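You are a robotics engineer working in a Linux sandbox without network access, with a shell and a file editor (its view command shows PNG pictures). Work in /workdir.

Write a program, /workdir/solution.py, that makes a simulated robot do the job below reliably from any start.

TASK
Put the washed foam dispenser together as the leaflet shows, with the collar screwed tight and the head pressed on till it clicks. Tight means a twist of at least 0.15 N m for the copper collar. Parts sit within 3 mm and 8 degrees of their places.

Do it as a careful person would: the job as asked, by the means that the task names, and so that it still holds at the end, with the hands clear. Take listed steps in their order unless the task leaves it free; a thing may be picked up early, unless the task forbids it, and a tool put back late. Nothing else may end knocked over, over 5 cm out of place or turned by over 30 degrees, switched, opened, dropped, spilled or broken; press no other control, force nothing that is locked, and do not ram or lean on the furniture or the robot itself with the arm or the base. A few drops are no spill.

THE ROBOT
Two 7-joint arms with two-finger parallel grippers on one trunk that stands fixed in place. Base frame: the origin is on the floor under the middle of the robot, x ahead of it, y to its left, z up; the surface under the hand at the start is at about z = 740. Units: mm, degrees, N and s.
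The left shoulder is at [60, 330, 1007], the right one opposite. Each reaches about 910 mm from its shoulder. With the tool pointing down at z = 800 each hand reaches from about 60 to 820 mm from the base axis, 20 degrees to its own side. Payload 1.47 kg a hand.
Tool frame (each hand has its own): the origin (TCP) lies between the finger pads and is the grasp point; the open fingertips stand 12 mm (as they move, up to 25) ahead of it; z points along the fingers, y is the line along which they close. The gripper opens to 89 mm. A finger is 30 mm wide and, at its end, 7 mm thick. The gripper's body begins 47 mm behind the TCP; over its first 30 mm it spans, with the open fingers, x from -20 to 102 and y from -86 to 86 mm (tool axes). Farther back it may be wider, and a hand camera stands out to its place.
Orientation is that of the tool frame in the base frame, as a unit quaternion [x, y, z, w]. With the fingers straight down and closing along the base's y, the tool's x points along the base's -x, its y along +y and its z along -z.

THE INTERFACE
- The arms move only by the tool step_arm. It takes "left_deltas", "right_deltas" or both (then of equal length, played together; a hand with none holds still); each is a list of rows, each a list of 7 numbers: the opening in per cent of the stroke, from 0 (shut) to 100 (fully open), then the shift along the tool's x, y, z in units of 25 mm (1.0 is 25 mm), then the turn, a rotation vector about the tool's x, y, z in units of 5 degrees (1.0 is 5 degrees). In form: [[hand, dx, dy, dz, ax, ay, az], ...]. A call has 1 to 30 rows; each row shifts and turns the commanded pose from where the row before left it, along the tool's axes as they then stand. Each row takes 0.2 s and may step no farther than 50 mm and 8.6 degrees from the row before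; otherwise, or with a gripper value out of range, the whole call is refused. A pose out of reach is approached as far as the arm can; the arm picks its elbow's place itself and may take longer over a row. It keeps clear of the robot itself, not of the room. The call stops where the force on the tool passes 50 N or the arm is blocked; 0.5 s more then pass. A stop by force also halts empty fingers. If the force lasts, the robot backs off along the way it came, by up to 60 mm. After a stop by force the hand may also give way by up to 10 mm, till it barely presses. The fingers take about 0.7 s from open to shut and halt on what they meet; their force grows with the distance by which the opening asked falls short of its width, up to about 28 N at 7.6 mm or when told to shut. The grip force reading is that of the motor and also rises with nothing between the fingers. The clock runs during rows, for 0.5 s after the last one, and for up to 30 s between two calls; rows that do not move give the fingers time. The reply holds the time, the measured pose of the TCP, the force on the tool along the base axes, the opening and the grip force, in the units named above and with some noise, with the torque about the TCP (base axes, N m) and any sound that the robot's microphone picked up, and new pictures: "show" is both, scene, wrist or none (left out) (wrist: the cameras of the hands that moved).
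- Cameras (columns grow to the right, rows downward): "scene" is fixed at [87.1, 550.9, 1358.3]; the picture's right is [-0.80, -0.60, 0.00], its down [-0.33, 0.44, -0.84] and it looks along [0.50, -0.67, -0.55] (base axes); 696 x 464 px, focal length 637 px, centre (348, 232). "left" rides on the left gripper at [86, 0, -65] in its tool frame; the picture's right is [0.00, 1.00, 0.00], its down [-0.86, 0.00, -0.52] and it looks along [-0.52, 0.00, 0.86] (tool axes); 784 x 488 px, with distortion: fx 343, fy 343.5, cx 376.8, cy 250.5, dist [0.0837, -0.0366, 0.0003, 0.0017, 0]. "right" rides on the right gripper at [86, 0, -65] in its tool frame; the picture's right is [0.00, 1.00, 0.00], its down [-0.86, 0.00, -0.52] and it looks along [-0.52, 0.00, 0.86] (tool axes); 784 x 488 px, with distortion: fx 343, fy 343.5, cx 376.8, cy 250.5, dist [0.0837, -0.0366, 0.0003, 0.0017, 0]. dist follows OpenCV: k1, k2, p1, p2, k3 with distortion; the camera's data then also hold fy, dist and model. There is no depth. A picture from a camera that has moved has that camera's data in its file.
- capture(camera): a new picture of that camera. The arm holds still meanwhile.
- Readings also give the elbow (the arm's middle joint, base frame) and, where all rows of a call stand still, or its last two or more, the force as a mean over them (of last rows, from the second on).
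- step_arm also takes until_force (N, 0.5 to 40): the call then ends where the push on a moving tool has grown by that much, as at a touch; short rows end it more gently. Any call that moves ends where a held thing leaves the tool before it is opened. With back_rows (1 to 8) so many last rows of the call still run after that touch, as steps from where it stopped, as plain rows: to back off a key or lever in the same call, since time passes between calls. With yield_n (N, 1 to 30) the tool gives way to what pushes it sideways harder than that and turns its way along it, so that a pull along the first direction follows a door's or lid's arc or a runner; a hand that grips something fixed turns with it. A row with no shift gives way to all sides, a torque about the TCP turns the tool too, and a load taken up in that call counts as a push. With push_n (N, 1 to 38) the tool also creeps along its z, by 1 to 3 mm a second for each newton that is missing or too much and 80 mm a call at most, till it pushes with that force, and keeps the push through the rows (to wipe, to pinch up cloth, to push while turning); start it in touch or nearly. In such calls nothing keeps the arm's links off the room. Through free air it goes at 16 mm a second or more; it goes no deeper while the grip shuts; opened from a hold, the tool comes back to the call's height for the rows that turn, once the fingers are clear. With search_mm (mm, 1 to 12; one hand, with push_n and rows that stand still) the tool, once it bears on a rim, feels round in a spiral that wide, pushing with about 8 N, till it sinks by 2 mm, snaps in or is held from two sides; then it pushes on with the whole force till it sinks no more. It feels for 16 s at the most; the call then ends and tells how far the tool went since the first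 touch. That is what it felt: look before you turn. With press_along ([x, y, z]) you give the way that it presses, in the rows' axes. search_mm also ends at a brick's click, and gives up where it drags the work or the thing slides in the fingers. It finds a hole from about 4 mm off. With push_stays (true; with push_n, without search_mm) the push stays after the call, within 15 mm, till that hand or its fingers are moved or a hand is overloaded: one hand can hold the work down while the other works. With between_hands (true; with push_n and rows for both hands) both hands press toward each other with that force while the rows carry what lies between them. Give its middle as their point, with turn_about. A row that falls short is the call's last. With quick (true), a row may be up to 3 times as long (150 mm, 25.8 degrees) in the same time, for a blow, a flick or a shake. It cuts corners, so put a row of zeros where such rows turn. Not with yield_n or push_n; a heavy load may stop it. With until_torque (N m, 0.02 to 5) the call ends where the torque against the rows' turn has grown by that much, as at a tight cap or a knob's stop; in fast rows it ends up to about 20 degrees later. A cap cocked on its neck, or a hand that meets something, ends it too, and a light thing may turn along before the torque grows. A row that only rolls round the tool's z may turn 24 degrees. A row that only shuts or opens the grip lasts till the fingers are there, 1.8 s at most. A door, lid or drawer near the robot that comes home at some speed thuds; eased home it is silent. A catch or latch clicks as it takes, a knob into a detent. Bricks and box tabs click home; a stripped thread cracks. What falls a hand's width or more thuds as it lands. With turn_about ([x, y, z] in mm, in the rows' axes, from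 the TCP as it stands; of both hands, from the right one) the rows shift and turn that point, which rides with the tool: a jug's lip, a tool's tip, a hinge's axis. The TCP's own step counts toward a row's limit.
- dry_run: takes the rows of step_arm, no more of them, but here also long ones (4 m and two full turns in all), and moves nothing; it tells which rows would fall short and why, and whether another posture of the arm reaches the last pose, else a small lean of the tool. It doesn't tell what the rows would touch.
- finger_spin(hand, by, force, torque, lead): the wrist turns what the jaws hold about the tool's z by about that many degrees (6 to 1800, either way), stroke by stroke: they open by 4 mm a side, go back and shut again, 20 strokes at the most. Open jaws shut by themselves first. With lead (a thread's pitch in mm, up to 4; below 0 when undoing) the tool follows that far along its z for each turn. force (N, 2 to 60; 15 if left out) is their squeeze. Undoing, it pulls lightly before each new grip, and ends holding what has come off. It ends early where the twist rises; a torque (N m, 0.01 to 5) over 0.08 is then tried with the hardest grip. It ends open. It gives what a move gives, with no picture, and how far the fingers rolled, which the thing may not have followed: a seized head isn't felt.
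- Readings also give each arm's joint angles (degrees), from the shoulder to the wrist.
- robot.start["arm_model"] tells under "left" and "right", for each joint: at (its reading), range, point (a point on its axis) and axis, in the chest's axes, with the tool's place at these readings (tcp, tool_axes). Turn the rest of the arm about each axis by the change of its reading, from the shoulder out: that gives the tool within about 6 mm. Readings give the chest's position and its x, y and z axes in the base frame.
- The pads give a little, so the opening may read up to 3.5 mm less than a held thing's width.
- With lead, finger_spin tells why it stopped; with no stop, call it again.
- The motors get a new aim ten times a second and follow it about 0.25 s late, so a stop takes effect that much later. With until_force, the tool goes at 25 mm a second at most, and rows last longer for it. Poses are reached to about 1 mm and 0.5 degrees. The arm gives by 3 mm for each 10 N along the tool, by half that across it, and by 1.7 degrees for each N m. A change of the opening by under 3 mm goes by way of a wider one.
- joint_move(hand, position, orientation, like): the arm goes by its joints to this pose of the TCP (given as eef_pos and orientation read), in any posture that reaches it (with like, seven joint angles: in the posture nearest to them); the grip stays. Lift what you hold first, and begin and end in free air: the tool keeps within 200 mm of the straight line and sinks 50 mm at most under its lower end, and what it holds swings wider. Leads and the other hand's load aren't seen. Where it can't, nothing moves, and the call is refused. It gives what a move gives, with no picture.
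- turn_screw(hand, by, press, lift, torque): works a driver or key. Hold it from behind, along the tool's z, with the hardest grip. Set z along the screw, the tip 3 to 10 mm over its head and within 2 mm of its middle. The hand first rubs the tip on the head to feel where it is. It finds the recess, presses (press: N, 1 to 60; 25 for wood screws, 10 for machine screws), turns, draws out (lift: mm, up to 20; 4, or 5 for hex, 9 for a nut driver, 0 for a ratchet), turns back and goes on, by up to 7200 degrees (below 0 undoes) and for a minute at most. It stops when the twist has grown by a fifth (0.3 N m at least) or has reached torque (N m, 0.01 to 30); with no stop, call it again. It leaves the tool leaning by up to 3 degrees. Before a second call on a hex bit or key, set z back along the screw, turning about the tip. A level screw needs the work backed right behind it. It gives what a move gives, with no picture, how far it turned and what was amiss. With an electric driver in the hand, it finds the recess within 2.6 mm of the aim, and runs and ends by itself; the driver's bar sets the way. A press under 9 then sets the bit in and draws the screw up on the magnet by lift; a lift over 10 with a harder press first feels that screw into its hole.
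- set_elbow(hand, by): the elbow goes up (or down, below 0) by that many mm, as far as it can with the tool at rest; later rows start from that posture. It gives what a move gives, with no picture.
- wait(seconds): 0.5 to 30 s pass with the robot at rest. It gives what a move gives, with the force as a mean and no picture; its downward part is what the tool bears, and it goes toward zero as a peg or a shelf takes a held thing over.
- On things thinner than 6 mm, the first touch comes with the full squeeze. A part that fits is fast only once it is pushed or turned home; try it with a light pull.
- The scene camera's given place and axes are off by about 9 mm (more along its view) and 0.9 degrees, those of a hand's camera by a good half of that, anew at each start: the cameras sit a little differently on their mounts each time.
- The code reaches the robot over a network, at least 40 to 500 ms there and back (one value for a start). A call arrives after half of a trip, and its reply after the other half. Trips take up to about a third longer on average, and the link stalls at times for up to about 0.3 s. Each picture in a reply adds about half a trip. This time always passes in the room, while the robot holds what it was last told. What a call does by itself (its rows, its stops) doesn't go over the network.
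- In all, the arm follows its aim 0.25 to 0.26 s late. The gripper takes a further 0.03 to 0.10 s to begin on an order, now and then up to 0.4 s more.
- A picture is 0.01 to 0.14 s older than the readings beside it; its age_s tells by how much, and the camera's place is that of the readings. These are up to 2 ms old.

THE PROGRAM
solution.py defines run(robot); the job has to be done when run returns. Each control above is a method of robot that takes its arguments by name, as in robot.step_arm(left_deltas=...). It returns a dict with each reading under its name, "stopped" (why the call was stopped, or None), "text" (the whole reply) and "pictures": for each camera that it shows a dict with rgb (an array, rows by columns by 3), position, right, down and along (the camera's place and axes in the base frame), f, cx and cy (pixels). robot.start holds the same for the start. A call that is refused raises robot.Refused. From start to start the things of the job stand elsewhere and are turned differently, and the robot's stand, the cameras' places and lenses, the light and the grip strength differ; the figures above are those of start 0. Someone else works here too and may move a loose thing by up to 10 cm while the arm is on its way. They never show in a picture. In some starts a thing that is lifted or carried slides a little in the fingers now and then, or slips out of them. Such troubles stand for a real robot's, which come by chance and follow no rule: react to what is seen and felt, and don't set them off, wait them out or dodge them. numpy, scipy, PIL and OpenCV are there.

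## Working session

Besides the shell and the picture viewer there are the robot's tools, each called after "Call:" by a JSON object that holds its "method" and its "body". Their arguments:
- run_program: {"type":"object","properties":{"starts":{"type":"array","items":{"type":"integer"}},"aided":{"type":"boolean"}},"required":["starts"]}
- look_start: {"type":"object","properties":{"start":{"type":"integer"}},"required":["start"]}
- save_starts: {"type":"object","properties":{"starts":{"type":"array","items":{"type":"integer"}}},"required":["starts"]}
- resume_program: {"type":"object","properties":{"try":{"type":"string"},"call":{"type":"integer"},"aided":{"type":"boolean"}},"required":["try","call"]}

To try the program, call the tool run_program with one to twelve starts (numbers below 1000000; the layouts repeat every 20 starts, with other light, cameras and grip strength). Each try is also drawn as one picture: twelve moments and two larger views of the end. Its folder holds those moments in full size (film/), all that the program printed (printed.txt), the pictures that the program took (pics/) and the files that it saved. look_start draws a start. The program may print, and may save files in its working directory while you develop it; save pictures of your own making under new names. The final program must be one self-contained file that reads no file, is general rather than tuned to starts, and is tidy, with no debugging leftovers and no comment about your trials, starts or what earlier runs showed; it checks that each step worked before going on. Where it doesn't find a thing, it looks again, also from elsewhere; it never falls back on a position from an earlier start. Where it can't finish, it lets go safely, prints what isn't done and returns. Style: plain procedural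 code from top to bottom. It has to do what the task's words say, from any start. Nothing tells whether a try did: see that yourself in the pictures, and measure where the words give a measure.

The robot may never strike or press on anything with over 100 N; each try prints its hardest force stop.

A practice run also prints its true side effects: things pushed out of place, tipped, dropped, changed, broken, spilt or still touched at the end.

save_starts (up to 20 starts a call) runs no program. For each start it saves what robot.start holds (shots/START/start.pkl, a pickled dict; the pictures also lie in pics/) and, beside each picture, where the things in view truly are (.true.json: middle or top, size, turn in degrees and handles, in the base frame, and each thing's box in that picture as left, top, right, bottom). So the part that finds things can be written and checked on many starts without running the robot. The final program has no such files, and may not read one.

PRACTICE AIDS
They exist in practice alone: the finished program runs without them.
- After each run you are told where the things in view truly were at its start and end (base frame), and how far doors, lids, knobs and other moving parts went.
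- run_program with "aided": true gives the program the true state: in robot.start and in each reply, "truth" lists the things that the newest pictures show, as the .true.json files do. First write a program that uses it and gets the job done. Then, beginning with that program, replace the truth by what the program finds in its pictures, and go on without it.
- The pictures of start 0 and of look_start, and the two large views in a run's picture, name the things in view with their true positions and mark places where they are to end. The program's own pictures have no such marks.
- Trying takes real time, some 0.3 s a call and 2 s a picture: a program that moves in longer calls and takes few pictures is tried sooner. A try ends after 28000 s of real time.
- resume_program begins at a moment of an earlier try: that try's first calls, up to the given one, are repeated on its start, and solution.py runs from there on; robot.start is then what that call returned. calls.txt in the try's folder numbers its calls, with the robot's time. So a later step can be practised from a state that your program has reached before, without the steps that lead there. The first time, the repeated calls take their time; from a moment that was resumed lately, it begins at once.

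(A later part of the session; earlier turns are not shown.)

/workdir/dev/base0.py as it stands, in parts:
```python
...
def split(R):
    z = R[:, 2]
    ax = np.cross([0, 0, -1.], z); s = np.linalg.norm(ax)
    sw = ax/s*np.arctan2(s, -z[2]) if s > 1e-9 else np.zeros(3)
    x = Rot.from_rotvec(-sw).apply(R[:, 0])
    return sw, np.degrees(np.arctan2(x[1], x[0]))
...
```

```bash
cd /workdir && python3 - <<'E'
import cv2, numpy as np
rows={
'210a':(210,'011_left 028_left 037_left 040_left 060_left'),
'210b':(210,'044_left 060_left 075_left 081_left 097_left'),
'214':(214,'011_left 183_left 186_left 188_left 208_left'),
'215':(215,'011_left 182_left 185_left 187_left 206_left'),
'216':(216,'011_left 282_left 284_left 286_left 305_left'),
'217':(217,'022_right 289_right 297_left 314_right 316_right'),
'218':(218,'011_left 292_left 294_left 296_left 314_left')}
out=[]
for k,(s,names) in rows.items():
    r=[]
    for n in names.split():
        im=cv2.resize(cv2.imread(f'runs/029_start{s}/pics/{n}.png'),(392,244),interpolation=cv2.INTER_AREA)
        cv2.putText(im,f'{k} {n}',(4,16),0,0.55,(0,255,255),2)
        r.append(im)
    out.append(np.hstack(r))
cv2.imwrite('/tmp/retries.png',np.vstack(out))
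E
grep -n "def transfer" -B75 -A30 src/h_job.py | sed -n 1,130p
```

```text
384-        views.append(look_at(robot, hand, axis, name, views, 30, 220))
385-    return views
386-
387-
388-def grooves(view, points, step):
389-    """How much these points lie in dark lines, against their neighbours a step to either side."""
390-    before, here, after = (sample(tones(view), project(view, points + way * step))[:, 0] for way in (-1, 0, 1))
391-    return np.maximum(0, (before + after) / 2 - here).mean() + 0.002
392-
393-
394-def coil_seen(robot):
395-    """Looks down into the barrel, where the spring shows as lines across the rod and a bare rod as lines along it."""
396-    hand = min(HANDS, key=lambda side: length(shoulder(side) - WHERE["barrel"][:3, 3]))
397-    park(robot, OTHER[hand])
398-    view = look_at(robot, hand, apply(WHERE["barrel"], ring(5, 125, 12)), "spring", elevation=74, distance=170)
399-    barrel, _ = fit("barrel", WHERE["barrel"], [view], (1, 1, 0, 0, 0, 0))
400-    facing = shift(barrel[:3, 3]) @ turn(Z * bearing((camera(view) - barrel)[:3, 3]))
401-    across = grooves(view, apply(facing, grid([5], np.linspace(-2.5, 2.5, 11), range(94, 109))), Z * 4)
402-    along = grooves(view, apply(facing, grid([5], np.linspace(-5, 5, 21), range(90, 101))), facing[:3, 1])
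403-    return across > along / 2
404-
405-
406-def on_bottle(robot, name, done, views):
407-    """Looks for a part on the bottle and notes its pose; returns how far it is over its seat or askew, or None."""
408-    heading = turn(Z * bearing(WHERE.setdefault(name, seat(name))[:3, 0]))
409-    followed = follow_bottle(views, done)
410-    del WHERE[name]
411-    if not followed:
412-        return None
413-    guesses, matches = [shift(Z * height) for height in range({"spring": 15, "collar": -10, "head": -10}.get(name, 0), 56, 5)], []
414-    guesses += [shift([2, 0, 2]) @ turn(Y * tilt) for tilt in (18, 30) if name == "head"]
415-    for guess in guesses:
416-        pose, edges = sighted(name, seat(name) @ heading @ guess, views, 1.5, 3 * (name == "head"), WHERE["bottle"][2, 3] + 100)
417-        edges *= colour_match(name, pose, views)
418-        matches.append((np.sum(edges - SURE) * (1 if guess[2, 3] else 1.4), pose, edges))
419-    _, pose, edges = max(matches, key=lambda match: match[0])
420-    if edges.mean() > SURE + 0.12 * (name in ("rod", "spring")):
421-        height = level(pose) - SEATS[name][0] if tilt_of(pose) < 12 else 2 * SEATED
422-    elif name == "spring" and coil_seen(robot):
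423-        height = 0
424-    else:
425-        return None
426-    WHERE[name] = seat(name) @ heading if abs(height) < SEATED else pose
427-    return height
428-
429-
430-def inspect(robot, name, done, views):
431-    """A part's height over its seat, or None if it is on the table.
432-
433-    Where these pictures don't show it on the bottle, the bottle and all loose parts are found anew.
434-    """
435-    height = on_bottle(robot, name, done, views) if views else None
436-    if height is None:
437-        views = survey(robot)
438-        find_bottle(robot, done, views)
439-        if name in locate([part for part in SEATS if part not in done], views):
440-            height = on_bottle(robot, name, done, side_views(robot, name))
441-            search(robot, [name] * (height is None))
442-    return height
443-
444-
445-def choose_way(name):
446-    """The plan that takes a part to its seat, or else to a spot where it can be gripped better."""
447-    ends = [WHERE[name]]
448-    if name in ALIKE_AT_BOTH_ENDS and tilt_of(WHERE[name]) > 45:
449-        ends.append(WHERE[name] @ about(middle(name), turn(X * 180)))
450-        ends.sort(key=lambda pose: length((pose - WHERE["mat"])[:3, 3]))
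451-    for spot, end in itertools.product((None, free_spots(name)[0]), ends):
452-        WHERE[name] = end
453-        way = plan(name, spot)
454-        if way["cost"] < (AWKWARD if spot is None else np.inf):
455-            return dict(way, direct=spot is None)
456-    return None
457-
458-
459:def transfer(robot, name, way, confirmed, done):
460-    """Takes a part to its seat once; returns the pictures after letting go there, if it got so far."""
461-    hand, width = way["hand"], way["width"]
462-    TRIED.append(WHERE[name] @ way["grasp"])
463-    with contextlib.suppress(RuntimeError):
464-        if pick_up(robot, name, way, confirmed) and way["direct"]:
465-            views = carry(robot, hand, width, done)
466-            if views and insert(robot, hand, width, done, views):
467-                let_go(robot, hand)
468-                return [look(robot, side) for side in HANDS]
469-    if holding(hand, width):
470-        put_down(robot, hand, width)
471-    return None
472-
473-
474-def bring(robot, name, done):
475-    """Gets a part into its seat, starting over wherever it is moved, dropped or caught."""
476-    confirmed = False
477-    for _ in range(10):
478-        way, place = choose_way(name), apply(WHERE[name], middle(name))
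479-        height = inspect(robot, name, done, way and transfer(robot, name, way, confirmed, done))
480-        if height is not None and height < SEATED:
481-            return
482-        confirmed = length(apply(WHERE[name], middle(name)) - place) < 3
483-    raise RuntimeError(f"the {name} can't be gripped or won't go in")
484-
485-
```

View /tmp/retries.png

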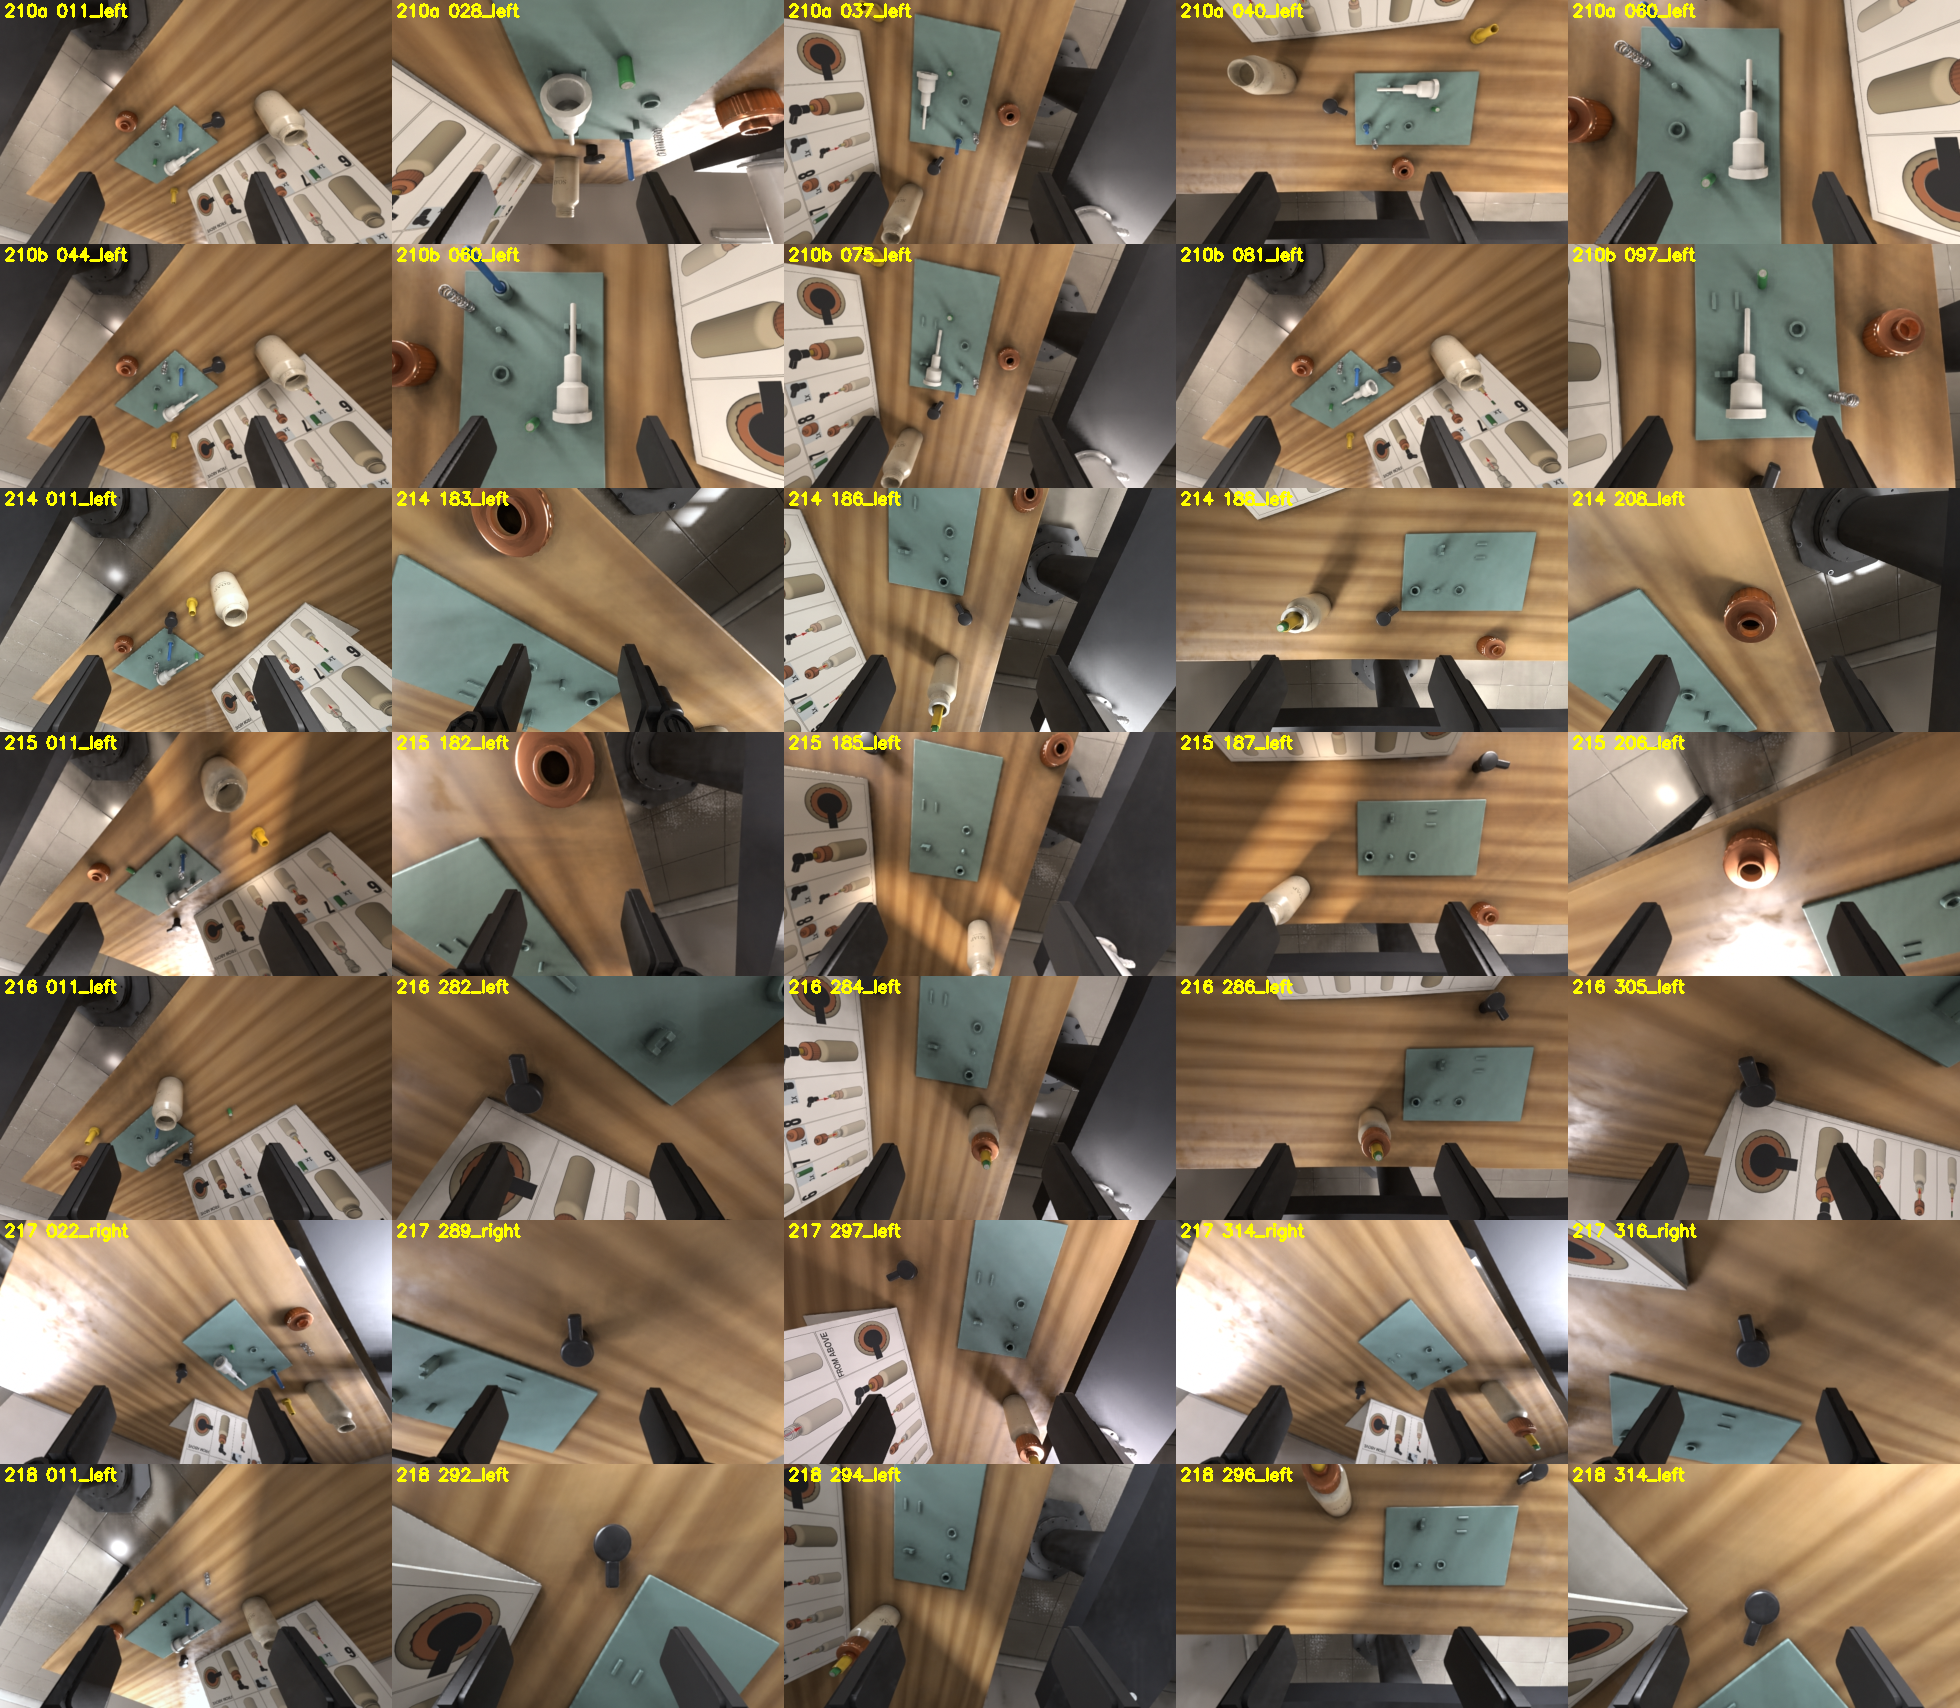

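```bash
cd /workdir && grep -n "def pick_up" -A32 src/h_job.py; for s in 029_start210:20,36 029_start217:238,258 028_start204:232,256; do echo "== $s"; sed -n "${s#*:}p" runs/${s%:*}/calls.txt | tr '\n' ';'; echo; done; cat runs/029_start217/pics/289_right.json; echo; cat runs/029_start210/pics/028_left.json
```

```text
227:def pick_up(robot, name, way, confirmed):
228-    """Grips and lifts a part; tells whether the hand has it. A place that isn't confirmed must show the part."""
229-    hand = way["hand"]
230-    park(robot, OTHER[hand])
231-    travel(robot, hand, shift(Z * 55) @ WHERE[name] @ way["grasp"], way["joints"])
232-    pose = still_there(name, [look(robot, hand)])
233-    if pose is not None:
234-        WHERE[name] = (WHERE[name] + pose) / 2
235-    elif not confirmed:
236-        return False
237-    in_bottle = length((WHERE[name] - WHERE["bottle"])[:2, 3]) < 25
238-    rise = max(60, in_bottle * (SEATS[name][1] + HOVER - level(WHERE[name])))
239-    set_jaws(robot, hand, way["gape"])
240-    if not glide(robot, hand, WHERE[name] @ way["grasp"], until_force=3):
241-        lift(robot, hand, 0.7)
242-    if reached(hand, WHERE[name] @ way["grasp"]):
243-        set_jaws(robot, hand, 0)
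244-        HELD[hand] = (name, inverse(way["grasp"]))
245-    if holding(hand, way["width"]):
246-        del WHERE[name]
247-    else:
248-        set_jaws(robot, hand, way["gape"])
249-    lift(robot, hand, rise, stride=12)
250-    return holding(hand, way["width"])
251-
252-
253-def let_go(robot, hand):
254-    """Opens the fingers a little and draws the hand up; from the head first back, as a finger may be under its spout."""
255-    name, width = HELD[hand][0], opening(hand)
256-    WHERE[name] = held_pose(hand)
257-    del HELD[hand]
258-    set_jaws(robot, hand, 44 if name == "head" else width + 10)
259-    if name == "head":
== 029_start210:20,36
20 66.5 s joint_move;21 68.5 s joint_move;22 68.7 s capture;23 71.2 s step_arm;24 74.5 s step_arm;25 76.1 s step_arm;26 78.8 s step_arm;27 80.8 s joint_move;28 82.5 s step_arm;29 82.7 s capture;30 85.4 s joint_move;31 85.6 s capture;32 88.0 s joint_move;33 88.2 s capture;34 90.2 s joint_move;35 90.4 s capture;36 94.1 s joint_move;
== 029_start217:238,258
238 528.9 s step_arm;239 530.2 s joint_move;240 533.2 s joint_move;241 535.5 s joint_move;242 539.8 s joint_move;243 541.3 s step_arm;244 541.5 s capture;245 544.3 s joint_move;246 546.8 s joint_move;247 547.0 s capture;248 553.0 s joint_move;249 555.8 s joint_move;250 556.0 s capture;251 557.7 s step_arm;252 561.0 s step_arm;253 562.9 s step_arm;254 564.5 s step_arm;255 566.8 s step_arm;256 569.4 s joint_move;257 572.8 s joint_move;258 573.0 s capture;
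== 028_start204:232,256
232 491.8 s step_arm;233 494.1 s step_arm;234 495.3 s step_arm;235 497.5 s joint_move;236 499.5 s step_arm;237 501.0 s joint_move;238 503.1 s joint_move;239 505.1 s joint_move;240 508.0 s joint_move;241 509.3 s step_arm;242 509.4 s capture;243 512.8 s joint_move;244 512.9 s capture;245 517.7 s joint_move;246 520.2 s joint_move;247 520.2 s capture;248 521.7 s step_arm;249 524.8 s step_arm;250 526.0 s step_arm;251 528.1 s step_arm;252 533.0 s joint_move;253 534.4 s joint_move;254 537.3 s joint_move;255 540.0 s joint_move;256 542.7 s joint_move;
{"position": [609.8, -51.4, 903.2], "right": [0.435, -0.9004, -0.0012], "down": [-0.7688, -0.3722, 0.5201], "along": [-0.4687, -0.2254, -0.8541], "f": 343.0, "cx": 376.8, "cy": 250.5, "fy": 343.5, "dist": [0.0837, -0.0366, 0.0003, 0.0017, 0], "model": "radial", "age_s": 0.105}
{"position": [532.3, -108.0, 843.7], "right": [-1.0, -0.0006, -0.0022], "down": [-0.0023, 0.4049, 0.9143], "along": [0.0004, 0.9144, -0.4049], "f": 343.0, "cx": 376.8, "cy": 250.5, "fy": 343.5, "dist": [0.0837, -0.0366, 0.0003, 0.0017, 0], "model": "radial", "age_s": 0.112}
```

```bash
cd /workdir && cmp solution.py /tmp/solution_028.py && cat > solution.py <<'E'
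def run(robot):
    print("STOPPED:", robot.start.get("stopped"))
    print(" | ".join(line for line in robot.start["text"].splitlines() if not any(k in line for k in ("joint", "elbow", "chest", "orientation", "torque"))))
E
```

```text
(no output)
```

Call:
{"method": "resume_program", "body": {"try": "029_start210", "call": 25}}

```text
start 210: the program ran to its end; ended at 76 s after 0 calls; force stops 0; side effects: fo barrel is still touched; picture: runs/030_start210/film.png
truly, at the start (base frame, mm): stoneware dispenser middle [555.0, 315.0, 802.0], turned 30.0 degrees; pump barrel middle [535.0, 61.0, 764.0], turned 91.0 degrees; valve rod middle [455.0, 135.0, 778.0], turned -90.0 degrees; pump spring middle [417.0, 117.0, 763.0], turned 16.0 degrees; pump piston middle [636.0, -88.0, 763.0], turned -108.0 degrees; foam screen middle [493.0, -12.0, 756.0], turned -158.0 degrees; copper collar middle [356.0, 51.0, 756.0], turned -46.0 degrees; foamer head middle [497.0, 200.0, 757.0], turned 66.0 degrees; small silicone mat middle [490.0, 30.0, 753.0], turned -90.0 degrees
truly, at the end (base frame, mm): stoneware dispenser middle [555.0, 315.0, 802.0], turned 30.0 degrees; pump barrel middle [534.0, 61.0, 765.0], turned -173.0 degrees; valve rod middle [455.0, 135.0, 778.0], turned -90.0 degrees; pump spring middle [417.0, 117.0, 763.0], turned 16.0 degrees; pump piston middle [636.0, -88.0, 763.0], turned -108.0 degrees; foam screen middle [493.0, -12.0, 756.0], turned -158.0 degrees; copper collar middle [356.0, 51.0, 756.0], turned -46.0 degrees; foamer head middle [497.0, 200.0, 757.0], turned 66.0 degrees; small silicone mat middle [490.0, 30.0, 753.0], turned -90.0 degrees; foam dispenser leaflet middle [742.0, 165.0, 873.0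], turned -84.0 degrees
STOPPED: None
time_s: 76.1 | left_eef_pos: [533.7, -0.0, 784.3] | left_ft_force: [0.1, -0.7, 1.8] | left_mean force: [0.23, -0.04, -0.06] | left_gripper_width: 38.3 | left_grip_force: 27.4 | right_eef_pos: [239.9, -520.1, 1059.9] | right_ft_force: [0.4, -0.2, 0.1] | right_mean force: [-0.02, 0.25, -0.21] | right_gripper_width: 88.9 | right_grip_force: 0.1
```

Call:
{"method": "resume_program", "body": {"try": "029_start217", "call": 254}}

```text
start 217: the program ran to its end; ended at 565 s after 0 calls; force stops 0; side effects: none; picture: runs/031_start217/film.png
truly, at the start (base frame, mm): stoneware dispenser middle [302.0, 241.0, 802.0], turned -123.0 degrees; pump barrel middle [435.0, 11.0, 764.0], turned 91.0 degrees; valve rod middle [355.0, 85.0, 778.0], turned -90.0 degrees; pump spring middle [261.0, 67.0, 758.0], turned 151.0 degrees; pump piston middle [397.0, 245.0, 763.0], turned 36.0 degrees; foam screen middle [388.0, -56.0, 756.0], turned 125.0 degrees; copper collar middle [240.0, -22.0, 756.0], turned 169.0 degrees; foamer head middle [541.0, -84.0, 757.0], turned -150.0 degrees; small silicone mat middle [390.0, -20.0, 753.0], turned -90.0 degrees; foam dispenser leaflet middle [641.0, 268.0, 873.0], turned -75.0 degrees
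truly, at the end (base frame, mm): stoneware dispenser middle [303.0, 242.0, 802.0], turned -124.0 degrees; pump barrel middle [303.0, 241.0, 814.0], turned 180.0 degrees; valve rod middle [303.0, 241.0, 845.0], turned -19.0 degrees; pump piston middle [302.0, 241.0, 881.0], turned 8.0 degrees; foam screen middle [302.0, 241.0, 902.0], turned -148.0 degrees; foamer head middle [587.0, -28.0, 757.0], turned -148.0 degrees; small silicone mat middle [390.0, -20.0, 753.0], turned -90.0 degrees; foam dispenser leaflet middle [641.0, 268.0, 873.0], turned -75.0 degrees
STOPPED: None
time_s: 564.5 | left_eef_pos: [240.2, 520.2, 1060.3] | left_ft_force: [0.1, 0.5, 0.6] | left_mean force: [0.06, -0.08, 0.23] | left_gripper_width: 88.6 | left_grip_force: 0.0 | right_eef_pos: [530.4, -87.8, 783.8] | right_ft_force: [0.3, -0.1, 1.0] | right_mean force: [-0.03, 0.01, 0.11] | right_gripper_width: 48.8 | right_grip_force: 0.0
```

Call:
{"method": "resume_program", "body": {"try": "028_start204", "call": 251}}

```text
start 204: the program ran to its end; ended at 528 s after 0 calls; force stops 0; side effects: fo head is still touched; picture: runs/032_start204/film.png
truly, at the start (base frame, mm): stoneware dispenser middle [576.0, 154.0, 802.0], turned 80.0 degrees; pump barrel middle [545.0, -87.0, 764.0], turned 91.0 degrees; valve rod middle [464.0, -14.0, 778.0], turned -89.0 degrees; pump spring middle [635.0, -63.0, 758.0], turned -45.0 degrees; pump piston middle [379.0, -121.0, 763.0], turned 157.0 degrees; foam screen middle [388.0, 15.0, 751.0], turned 105.0 degrees; copper collar middle [361.0, -214.0, 756.0], turned -15.0 degrees; foamer head middle [456.0, -304.0, 757.0], turned 41.0 degrees; small silicone mat middle [501.0, -119.0, 753.0], turned -89.0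 degrees
truly, at the end (base frame, mm): stoneware dispenser middle [575.0, 153.0, 802.0], turned 80.0 degrees; pump barrel middle [575.0, 153.0, 814.0], turned 102.0 degrees; valve rod middle [575.0, 153.0, 845.0], turned 150.0 degrees; pump spring middle [575.0, 153.0, 840.0], turned 130.0 degrees; pump piston middle [575.0, 153.0, 881.0], turned 28.0 degrees; foam screen middle [575.0, 154.0, 902.0], turned -11.0 degrees; copper collar middle [575.0, 153.0, 867.0], turned 100.0 degrees; foamer head middle [458.0, -304.0, 816.0], turned 40.0 degrees; small silicone mat middle [500.0, -119.0, 753.0], turned -89.0 degrees
STOPPED: None
time_s: 528.1 | left_eef_pos: [239.8, 520.2, 1059.9] | left_ft_force: [-1.0, -0.1, 0.1] | left_mean force: [-0.49, -0.01, -0.2] | left_gripper_width: 88.8 | left_grip_force: 0.2 | right_eef_pos: [472.2, -291.6, 842.5] | right_ft_force: [-0.1, -0.2, -0.3] | right_mean force: [0.12, -0.17, 0.03] | right_gripper_width: 32.0 | right_grip_force: 28.1
```

Call:
{"method": "resume_program", "body": {"try": "029_start210", "call": 26}}

```text
start 210: the program ran to its end; ended at 78 s after 0 calls; force stops 0; side effects: fo barrel is still touched; picture: runs/033_start210/film.png
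truly, at the start (base frame, mm): stoneware dispenser middle [555.0, 315.0, 802.0], turned 30.0 degrees; pump barrel middle [535.0, 61.0, 764.0], turned 91.0 degrees; valve rod middle [455.0, 135.0, 778.0], turned -90.0 degrees; pump spring middle [417.0, 117.0, 763.0], turned 16.0 degrees; pump piston middle [636.0, -88.0, 763.0], turned -108.0 degrees; foam screen middle [493.0, -12.0, 756.0], turned -158.0 degrees; copper collar middle [356.0, 51.0, 756.0], turned -46.0 degrees; foamer head middle [497.0, 200.0, 757.0], turned 66.0 degrees; small silicone mat middle [490.0, 30.0, 753.0], turned -90.0 degrees
truly, at the end (base frame, mm): stoneware dispenser middle [555.0, 315.0, 802.0], turned 30.0 degrees; pump barrel middle [534.0, 60.0, 824.0], turned 177.0 degrees; valve rod middle [455.0, 135.0, 778.0], turned -90.0 degrees; pump spring middle [417.0, 117.0, 763.0], turned 16.0 degrees; foam screen middle [493.0, -12.0, 756.0], turned -158.0 degrees; copper collar middle [356.0, 51.0, 756.0], turned -46.0 degrees; foamer head middle [497.0, 200.0, 757.0], turned 66.0 degrees; small silicone mat middle [490.0, 30.0, 753.0], turned -90.0 degrees; foam dispenser leaflet middle [742.0, 165.0, 873.0], turned -84.0 degrees
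STOPPED: None
time_s: 78.4 | left_eef_pos: [533.8, -1.1, 843.9] | left_ft_force: [-0.1, -0.7, 1.4] | left_mean force: [0.11, 0.02, -0.21] | left_gripper_width: 38.3 | left_grip_force: 27.4 | right_eef_pos: [239.9, -520.0, 1059.9] | right_ft_force: [0.4, -0.2, 0.1] | right_mean force: [-0.03, 0.35, -0.29] | right_gripper_width: 88.9 | right_grip_force: 0.1
```

Call:
{"method": "resume_program", "body": {"try": "028_start204", "call": 252}}

```text
start 204: the program ran to its end; ended at 533 s after 0 calls; force stops 0; side effects: fo head is still touched; picture: runs/034_start204/film.png
truly, at the start (base frame, mm): stoneware dispenser middle [576.0, 154.0, 802.0], turned 80.0 degrees; pump barrel middle [545.0, -87.0, 764.0], turned 91.0 degrees; valve rod middle [464.0, -14.0, 778.0], turned -89.0 degrees; pump spring middle [635.0, -63.0, 758.0], turned -45.0 degrees; pump piston middle [379.0, -121.0, 763.0], turned 157.0 degrees; foam screen middle [388.0, 15.0, 751.0], turned 105.0 degrees; copper collar middle [361.0, -214.0, 756.0], turned -15.0 degrees; foamer head middle [456.0, -304.0, 757.0], turned 41.0 degrees; small silicone mat middle [501.0, -119.0, 753.0], turned -89.0 degrees
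truly, at the end (base frame, mm): stoneware dispenser middle [575.0, 153.0, 802.0], turned 80.0 degrees; pump piston middle [575.0, 153.0, 881.0], turned 28.0 degrees; foam screen middle [575.0, 154.0, 902.0], turned -11.0 degrees; copper collar middle [575.0, 153.0, 867.0], turned 100.0 degrees; foamer head middle [520.0, 47.0, 992.0], turned -105.0 degrees; foam dispenser leaflet middle [757.0, 90.0, 873.0], turned -90.0 degrees; small silicone mat middle [500.0, -119.0, 753.0], turned -89.0 degrees
STOPPED: None
time_s: 533.0 | left_eef_pos: [239.8, 520.3, 1059.9] | left_ft_force: [-1.0, -0.1, 0.1] | left_gripper_width: 88.8 | left_grip_force: 0.0 | right_eef_pos: [515.1, 28.9, 1018.1] | right_ft_force: [0.0, -0.2, -0.2] | right_gripper_width: 32.2 | right_grip_force: 27.7
```

```bash
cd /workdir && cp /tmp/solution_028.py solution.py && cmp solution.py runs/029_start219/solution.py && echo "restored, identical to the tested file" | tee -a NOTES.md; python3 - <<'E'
import cv2, numpy as np
rows=[('028_start204','283_right 307_right 309_right 315_left'),('029_start210','206_left 207_right 233_left 234_right'),('029_start210','260_left 343_right 371_right 376_left')]
out=[]
for s,names in rows:
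    r=[]
    for n in names.split():
        im=cv2.resize(cv2.imread(f'/workdir/runs/{s}/pics/{n}.png'),(490,305),interpolation=cv2.INTER_AREA)
        cv2.putText(im,f'{s[-3:]} {n}',(4,16),0,0.55,(0,255,255),2)
        r.append(im)
    out.append(np.hstack(r))
cv2.imwrite('/tmp/retries2.png',np.vstack(out))
E
```

```text
restored, identical to the tested file
```

View /tmp/retries2.png

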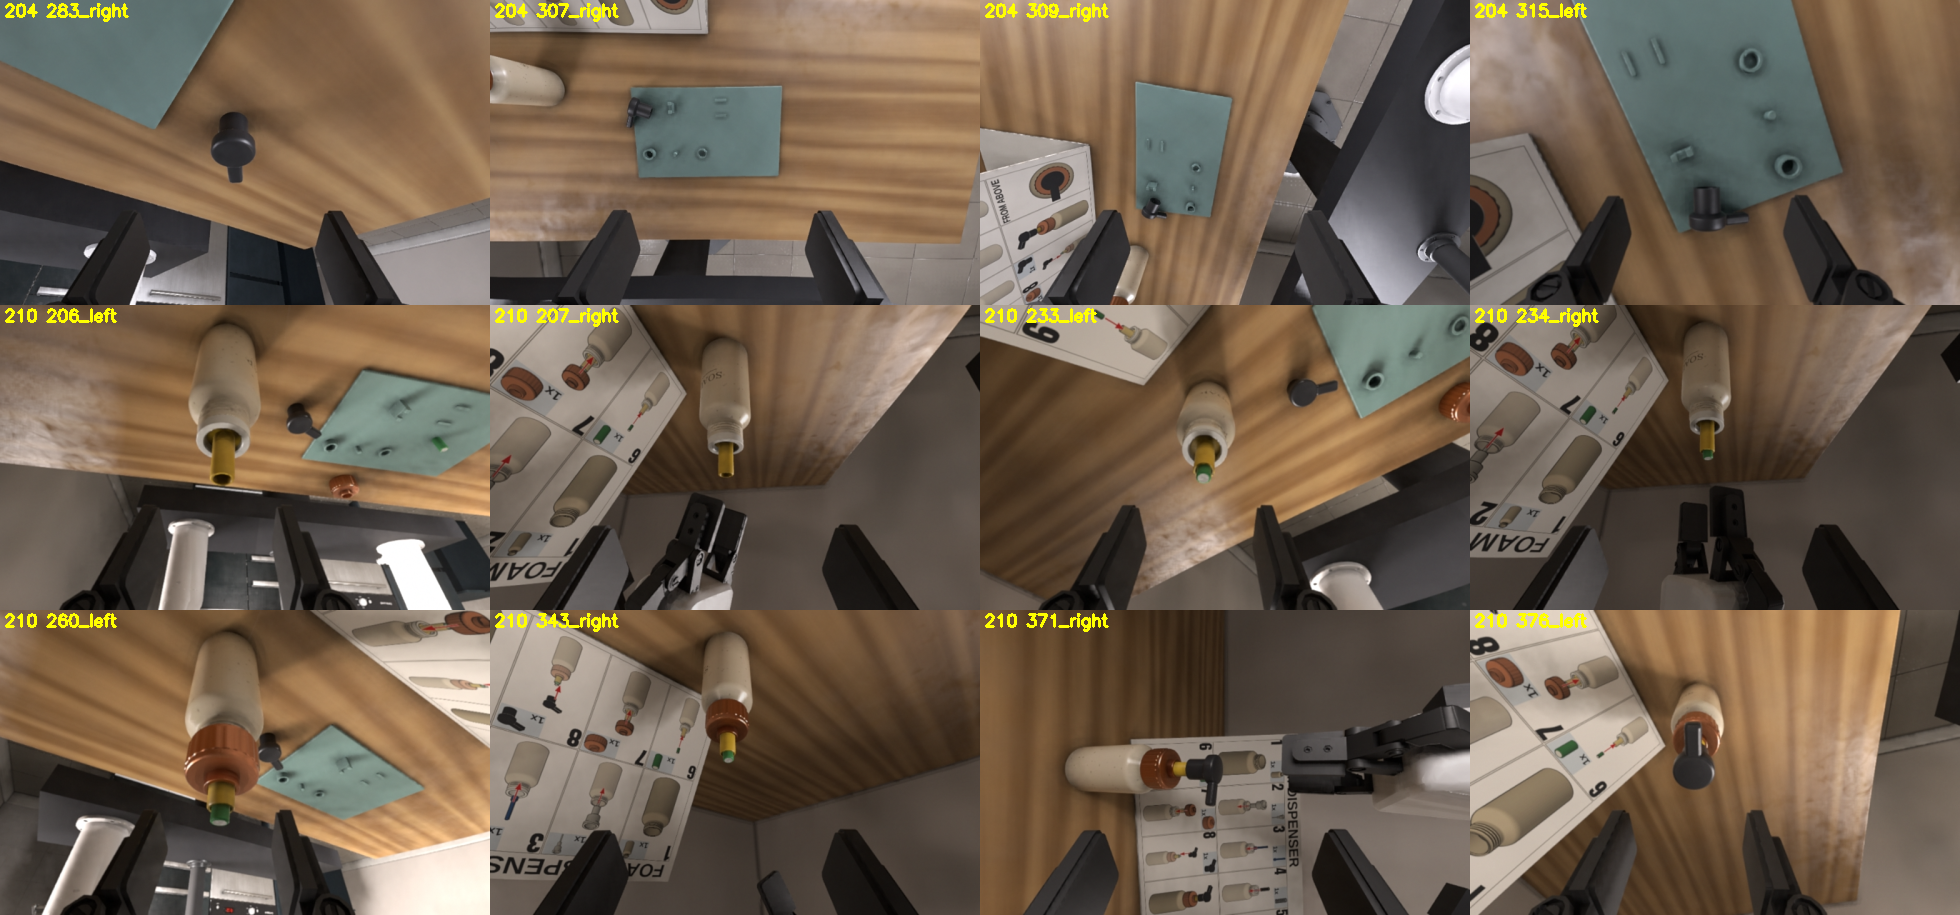

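```bash
cd /workdir && sed -n 46,64p runs/029_start210/calls.txt | tr '\n' ';'; echo; grep -n "def put_down" -A26 src/h_job.py; grep -n "def carry" -A22 src/h_job.py; grep -n "def free_spots" -A14 src/*.py; cmp solution.py runs/029_start219/solution.py && cmp solution.py runs/028_start200/solution.py && python3 -m py_compile solution.py && wc -l solution.py; grep -n "print(" solution.py
```

```text
46 134.3 s joint_move;47 136.4 s joint_move;48 136.6 s capture;49 138.2 s step_arm;50 141.5 s step_arm;51 143.0 s step_arm;52 145.4 s step_arm;53 148.9 s joint_move;54 149.9 s joint_move;55 151.5 s joint_move;56 153.2 s joint_move;57 154.4 s joint_move;58 157.2 s joint_move;59 158.9 s step_arm;60 159.2 s capture;61 161.8 s joint_move;62 162.0 s capture;63 164.4 s joint_move;64 164.6 s capture;
265:def put_down(robot, hand, width):
266-    """Sets the held part on a clear spot of the table."""
267-    name, within = HELD[hand]
268-    park(robot, OTHER[hand])
269-    for spot in free_spots(name)[:40]:
270-        _, goal, joints = plan_end(name, hand, inverse(within), width, spot, np.r_[things(), arm_now(OTHER[hand])])
271-        if goal is not None:
272-            travel(robot, hand, shift(Z * 45) @ goal, joints)
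273-            if holding(hand, width):
274-                glide(robot, hand, shift(-Z * 2) @ goal, stride=2, until_force=2)
275-                let_go(robot, hand)
276-            return
277-    raise RuntimeError(f"there is no place to put the {name} down")
278-
279-
280-def follow_bottle(views, done):
281-    """Notes where the bottle stands now, with the parts in it; tells whether that is about where it was."""
282-    pose = WHERE["bottle"]
283-    for slack in (6, 4, 2):
284-        pose, edges = sighted("bottle", pose, views, slack, standing=True)
285-    step = (pose - WHERE["bottle"])[:3, 3]
286-    if edges.mean() * colour_match("bottle", pose, views) < SURE - 0.05 * (length(step[:2]) < 3):
287-        return False
288-    WHERE.update({name: shift(step * (1, 1, 0)) @ WHERE[name] for name in ("bottle", *done)})
289-    return True
290-
291-
313:def carry(robot, hand, width, done):
314-    """Takes the held part over the bottle and the other camera beside it; returns their pictures, or None."""
315-    name, within = HELD[hand]
316-    for _ in range(3):
317-        park(robot, OTHER[hand])
318-        cost, end, joints = plan_end(name, hand, inverse(within), width, None, np.r_[things(), arm_now(OTHER[hand])])
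319-        if cost > AWKWARD:
320-            return None
321-        travel(robot, hand, shift(Z * (SEATS[name][1] + HOVER - level(end @ within))) @ end, joints)
322-        if not holding(hand, width):
323-            return None
324-        axis = apply(seat(name, SEATS[name][1]), grid([0], [0], (3, 12, 22, 30)))
325-        views = [look(robot, hand)]
326-        way_down = [arm_at(hand, pose, 58, posture(hand, pose, joints)[0])
327-                    for pose in np.linspace(shift(Z * 25) @ AIM[hand], shift(-Z * 10) @ end, 5)]
328-        try:
329-            views.append(look_at(robot, OTHER[hand], axis, name, views, 35, 230 if name == "barrel" else 190, way_down))
330-        except RuntimeError:
331-            TRIED.append(end)
332-            continue
333-        if follow_bottle(views, done):
334-            return views if holding(hand, width) else None
335-        park(robot, OTHER[hand])
src/h_job.py:161:def free_spots(name):
src/h_job.py-162-    """Clear places on the table that both hands reach, the best first; tall things are given a wider berth."""
src/h_job.py-163-    spots, points = grid(range(300, 561, 20), range(-160, 241, 20), [TABLE]), things(name, "mat")
src/h_job.py-164-    room = (cdist(spots[:, :2], points[:, :2]) - np.clip(points[:, 2] - TABLE, 0, 100) / 2).min(1)
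src/h_job.py-165-    edge = (abs(apply(inverse(WHERE["mat"]), spots)[:, :2]) - MAT_HALF).max(1)
src/h_job.py-166-    spots[:, 2] = MAT_THICK * (edge < 0)
src/h_job.py-167-    nearest = min(WHERE["mat"][0, 3] - 60, WHERE["bottle"][0, 3])
src/h_job.py-168-    cost = short(room, 70, 15) + short(abs(edge), 40, 8) + short(spots[:, 0], nearest, 5) + length(spots - (400, 60, 0)) / 100
src/h_job.py-169-    return spots[np.argsort(cost + sum(length((spots - pose[:3, 3])[:, :2]) < 50 for pose in TRIED[-3:]))]
src/h_job.py-170-
src/h_job.py-171-
src/h_job.py-172-def plan_end(name, hand, grasp, width, spot, obstacles):
src/h_job.py-173-    """The best (cost, tool pose, joints) for letting go: over the seat, or at a spot of the table if one is given.
src/h_job.py-174-
src/h_job.py-175-    Over the seat the hand leaves the other one's side free. On the table it leaves room to come at the part's top.
1691 solution.py
1686:        print("Done: all parts are in, the collar is tight and the head has clicked.")
1688:        print(f"Not done: {', '.join(name for name in SEATS if name not in done)} ({trouble}).")
```

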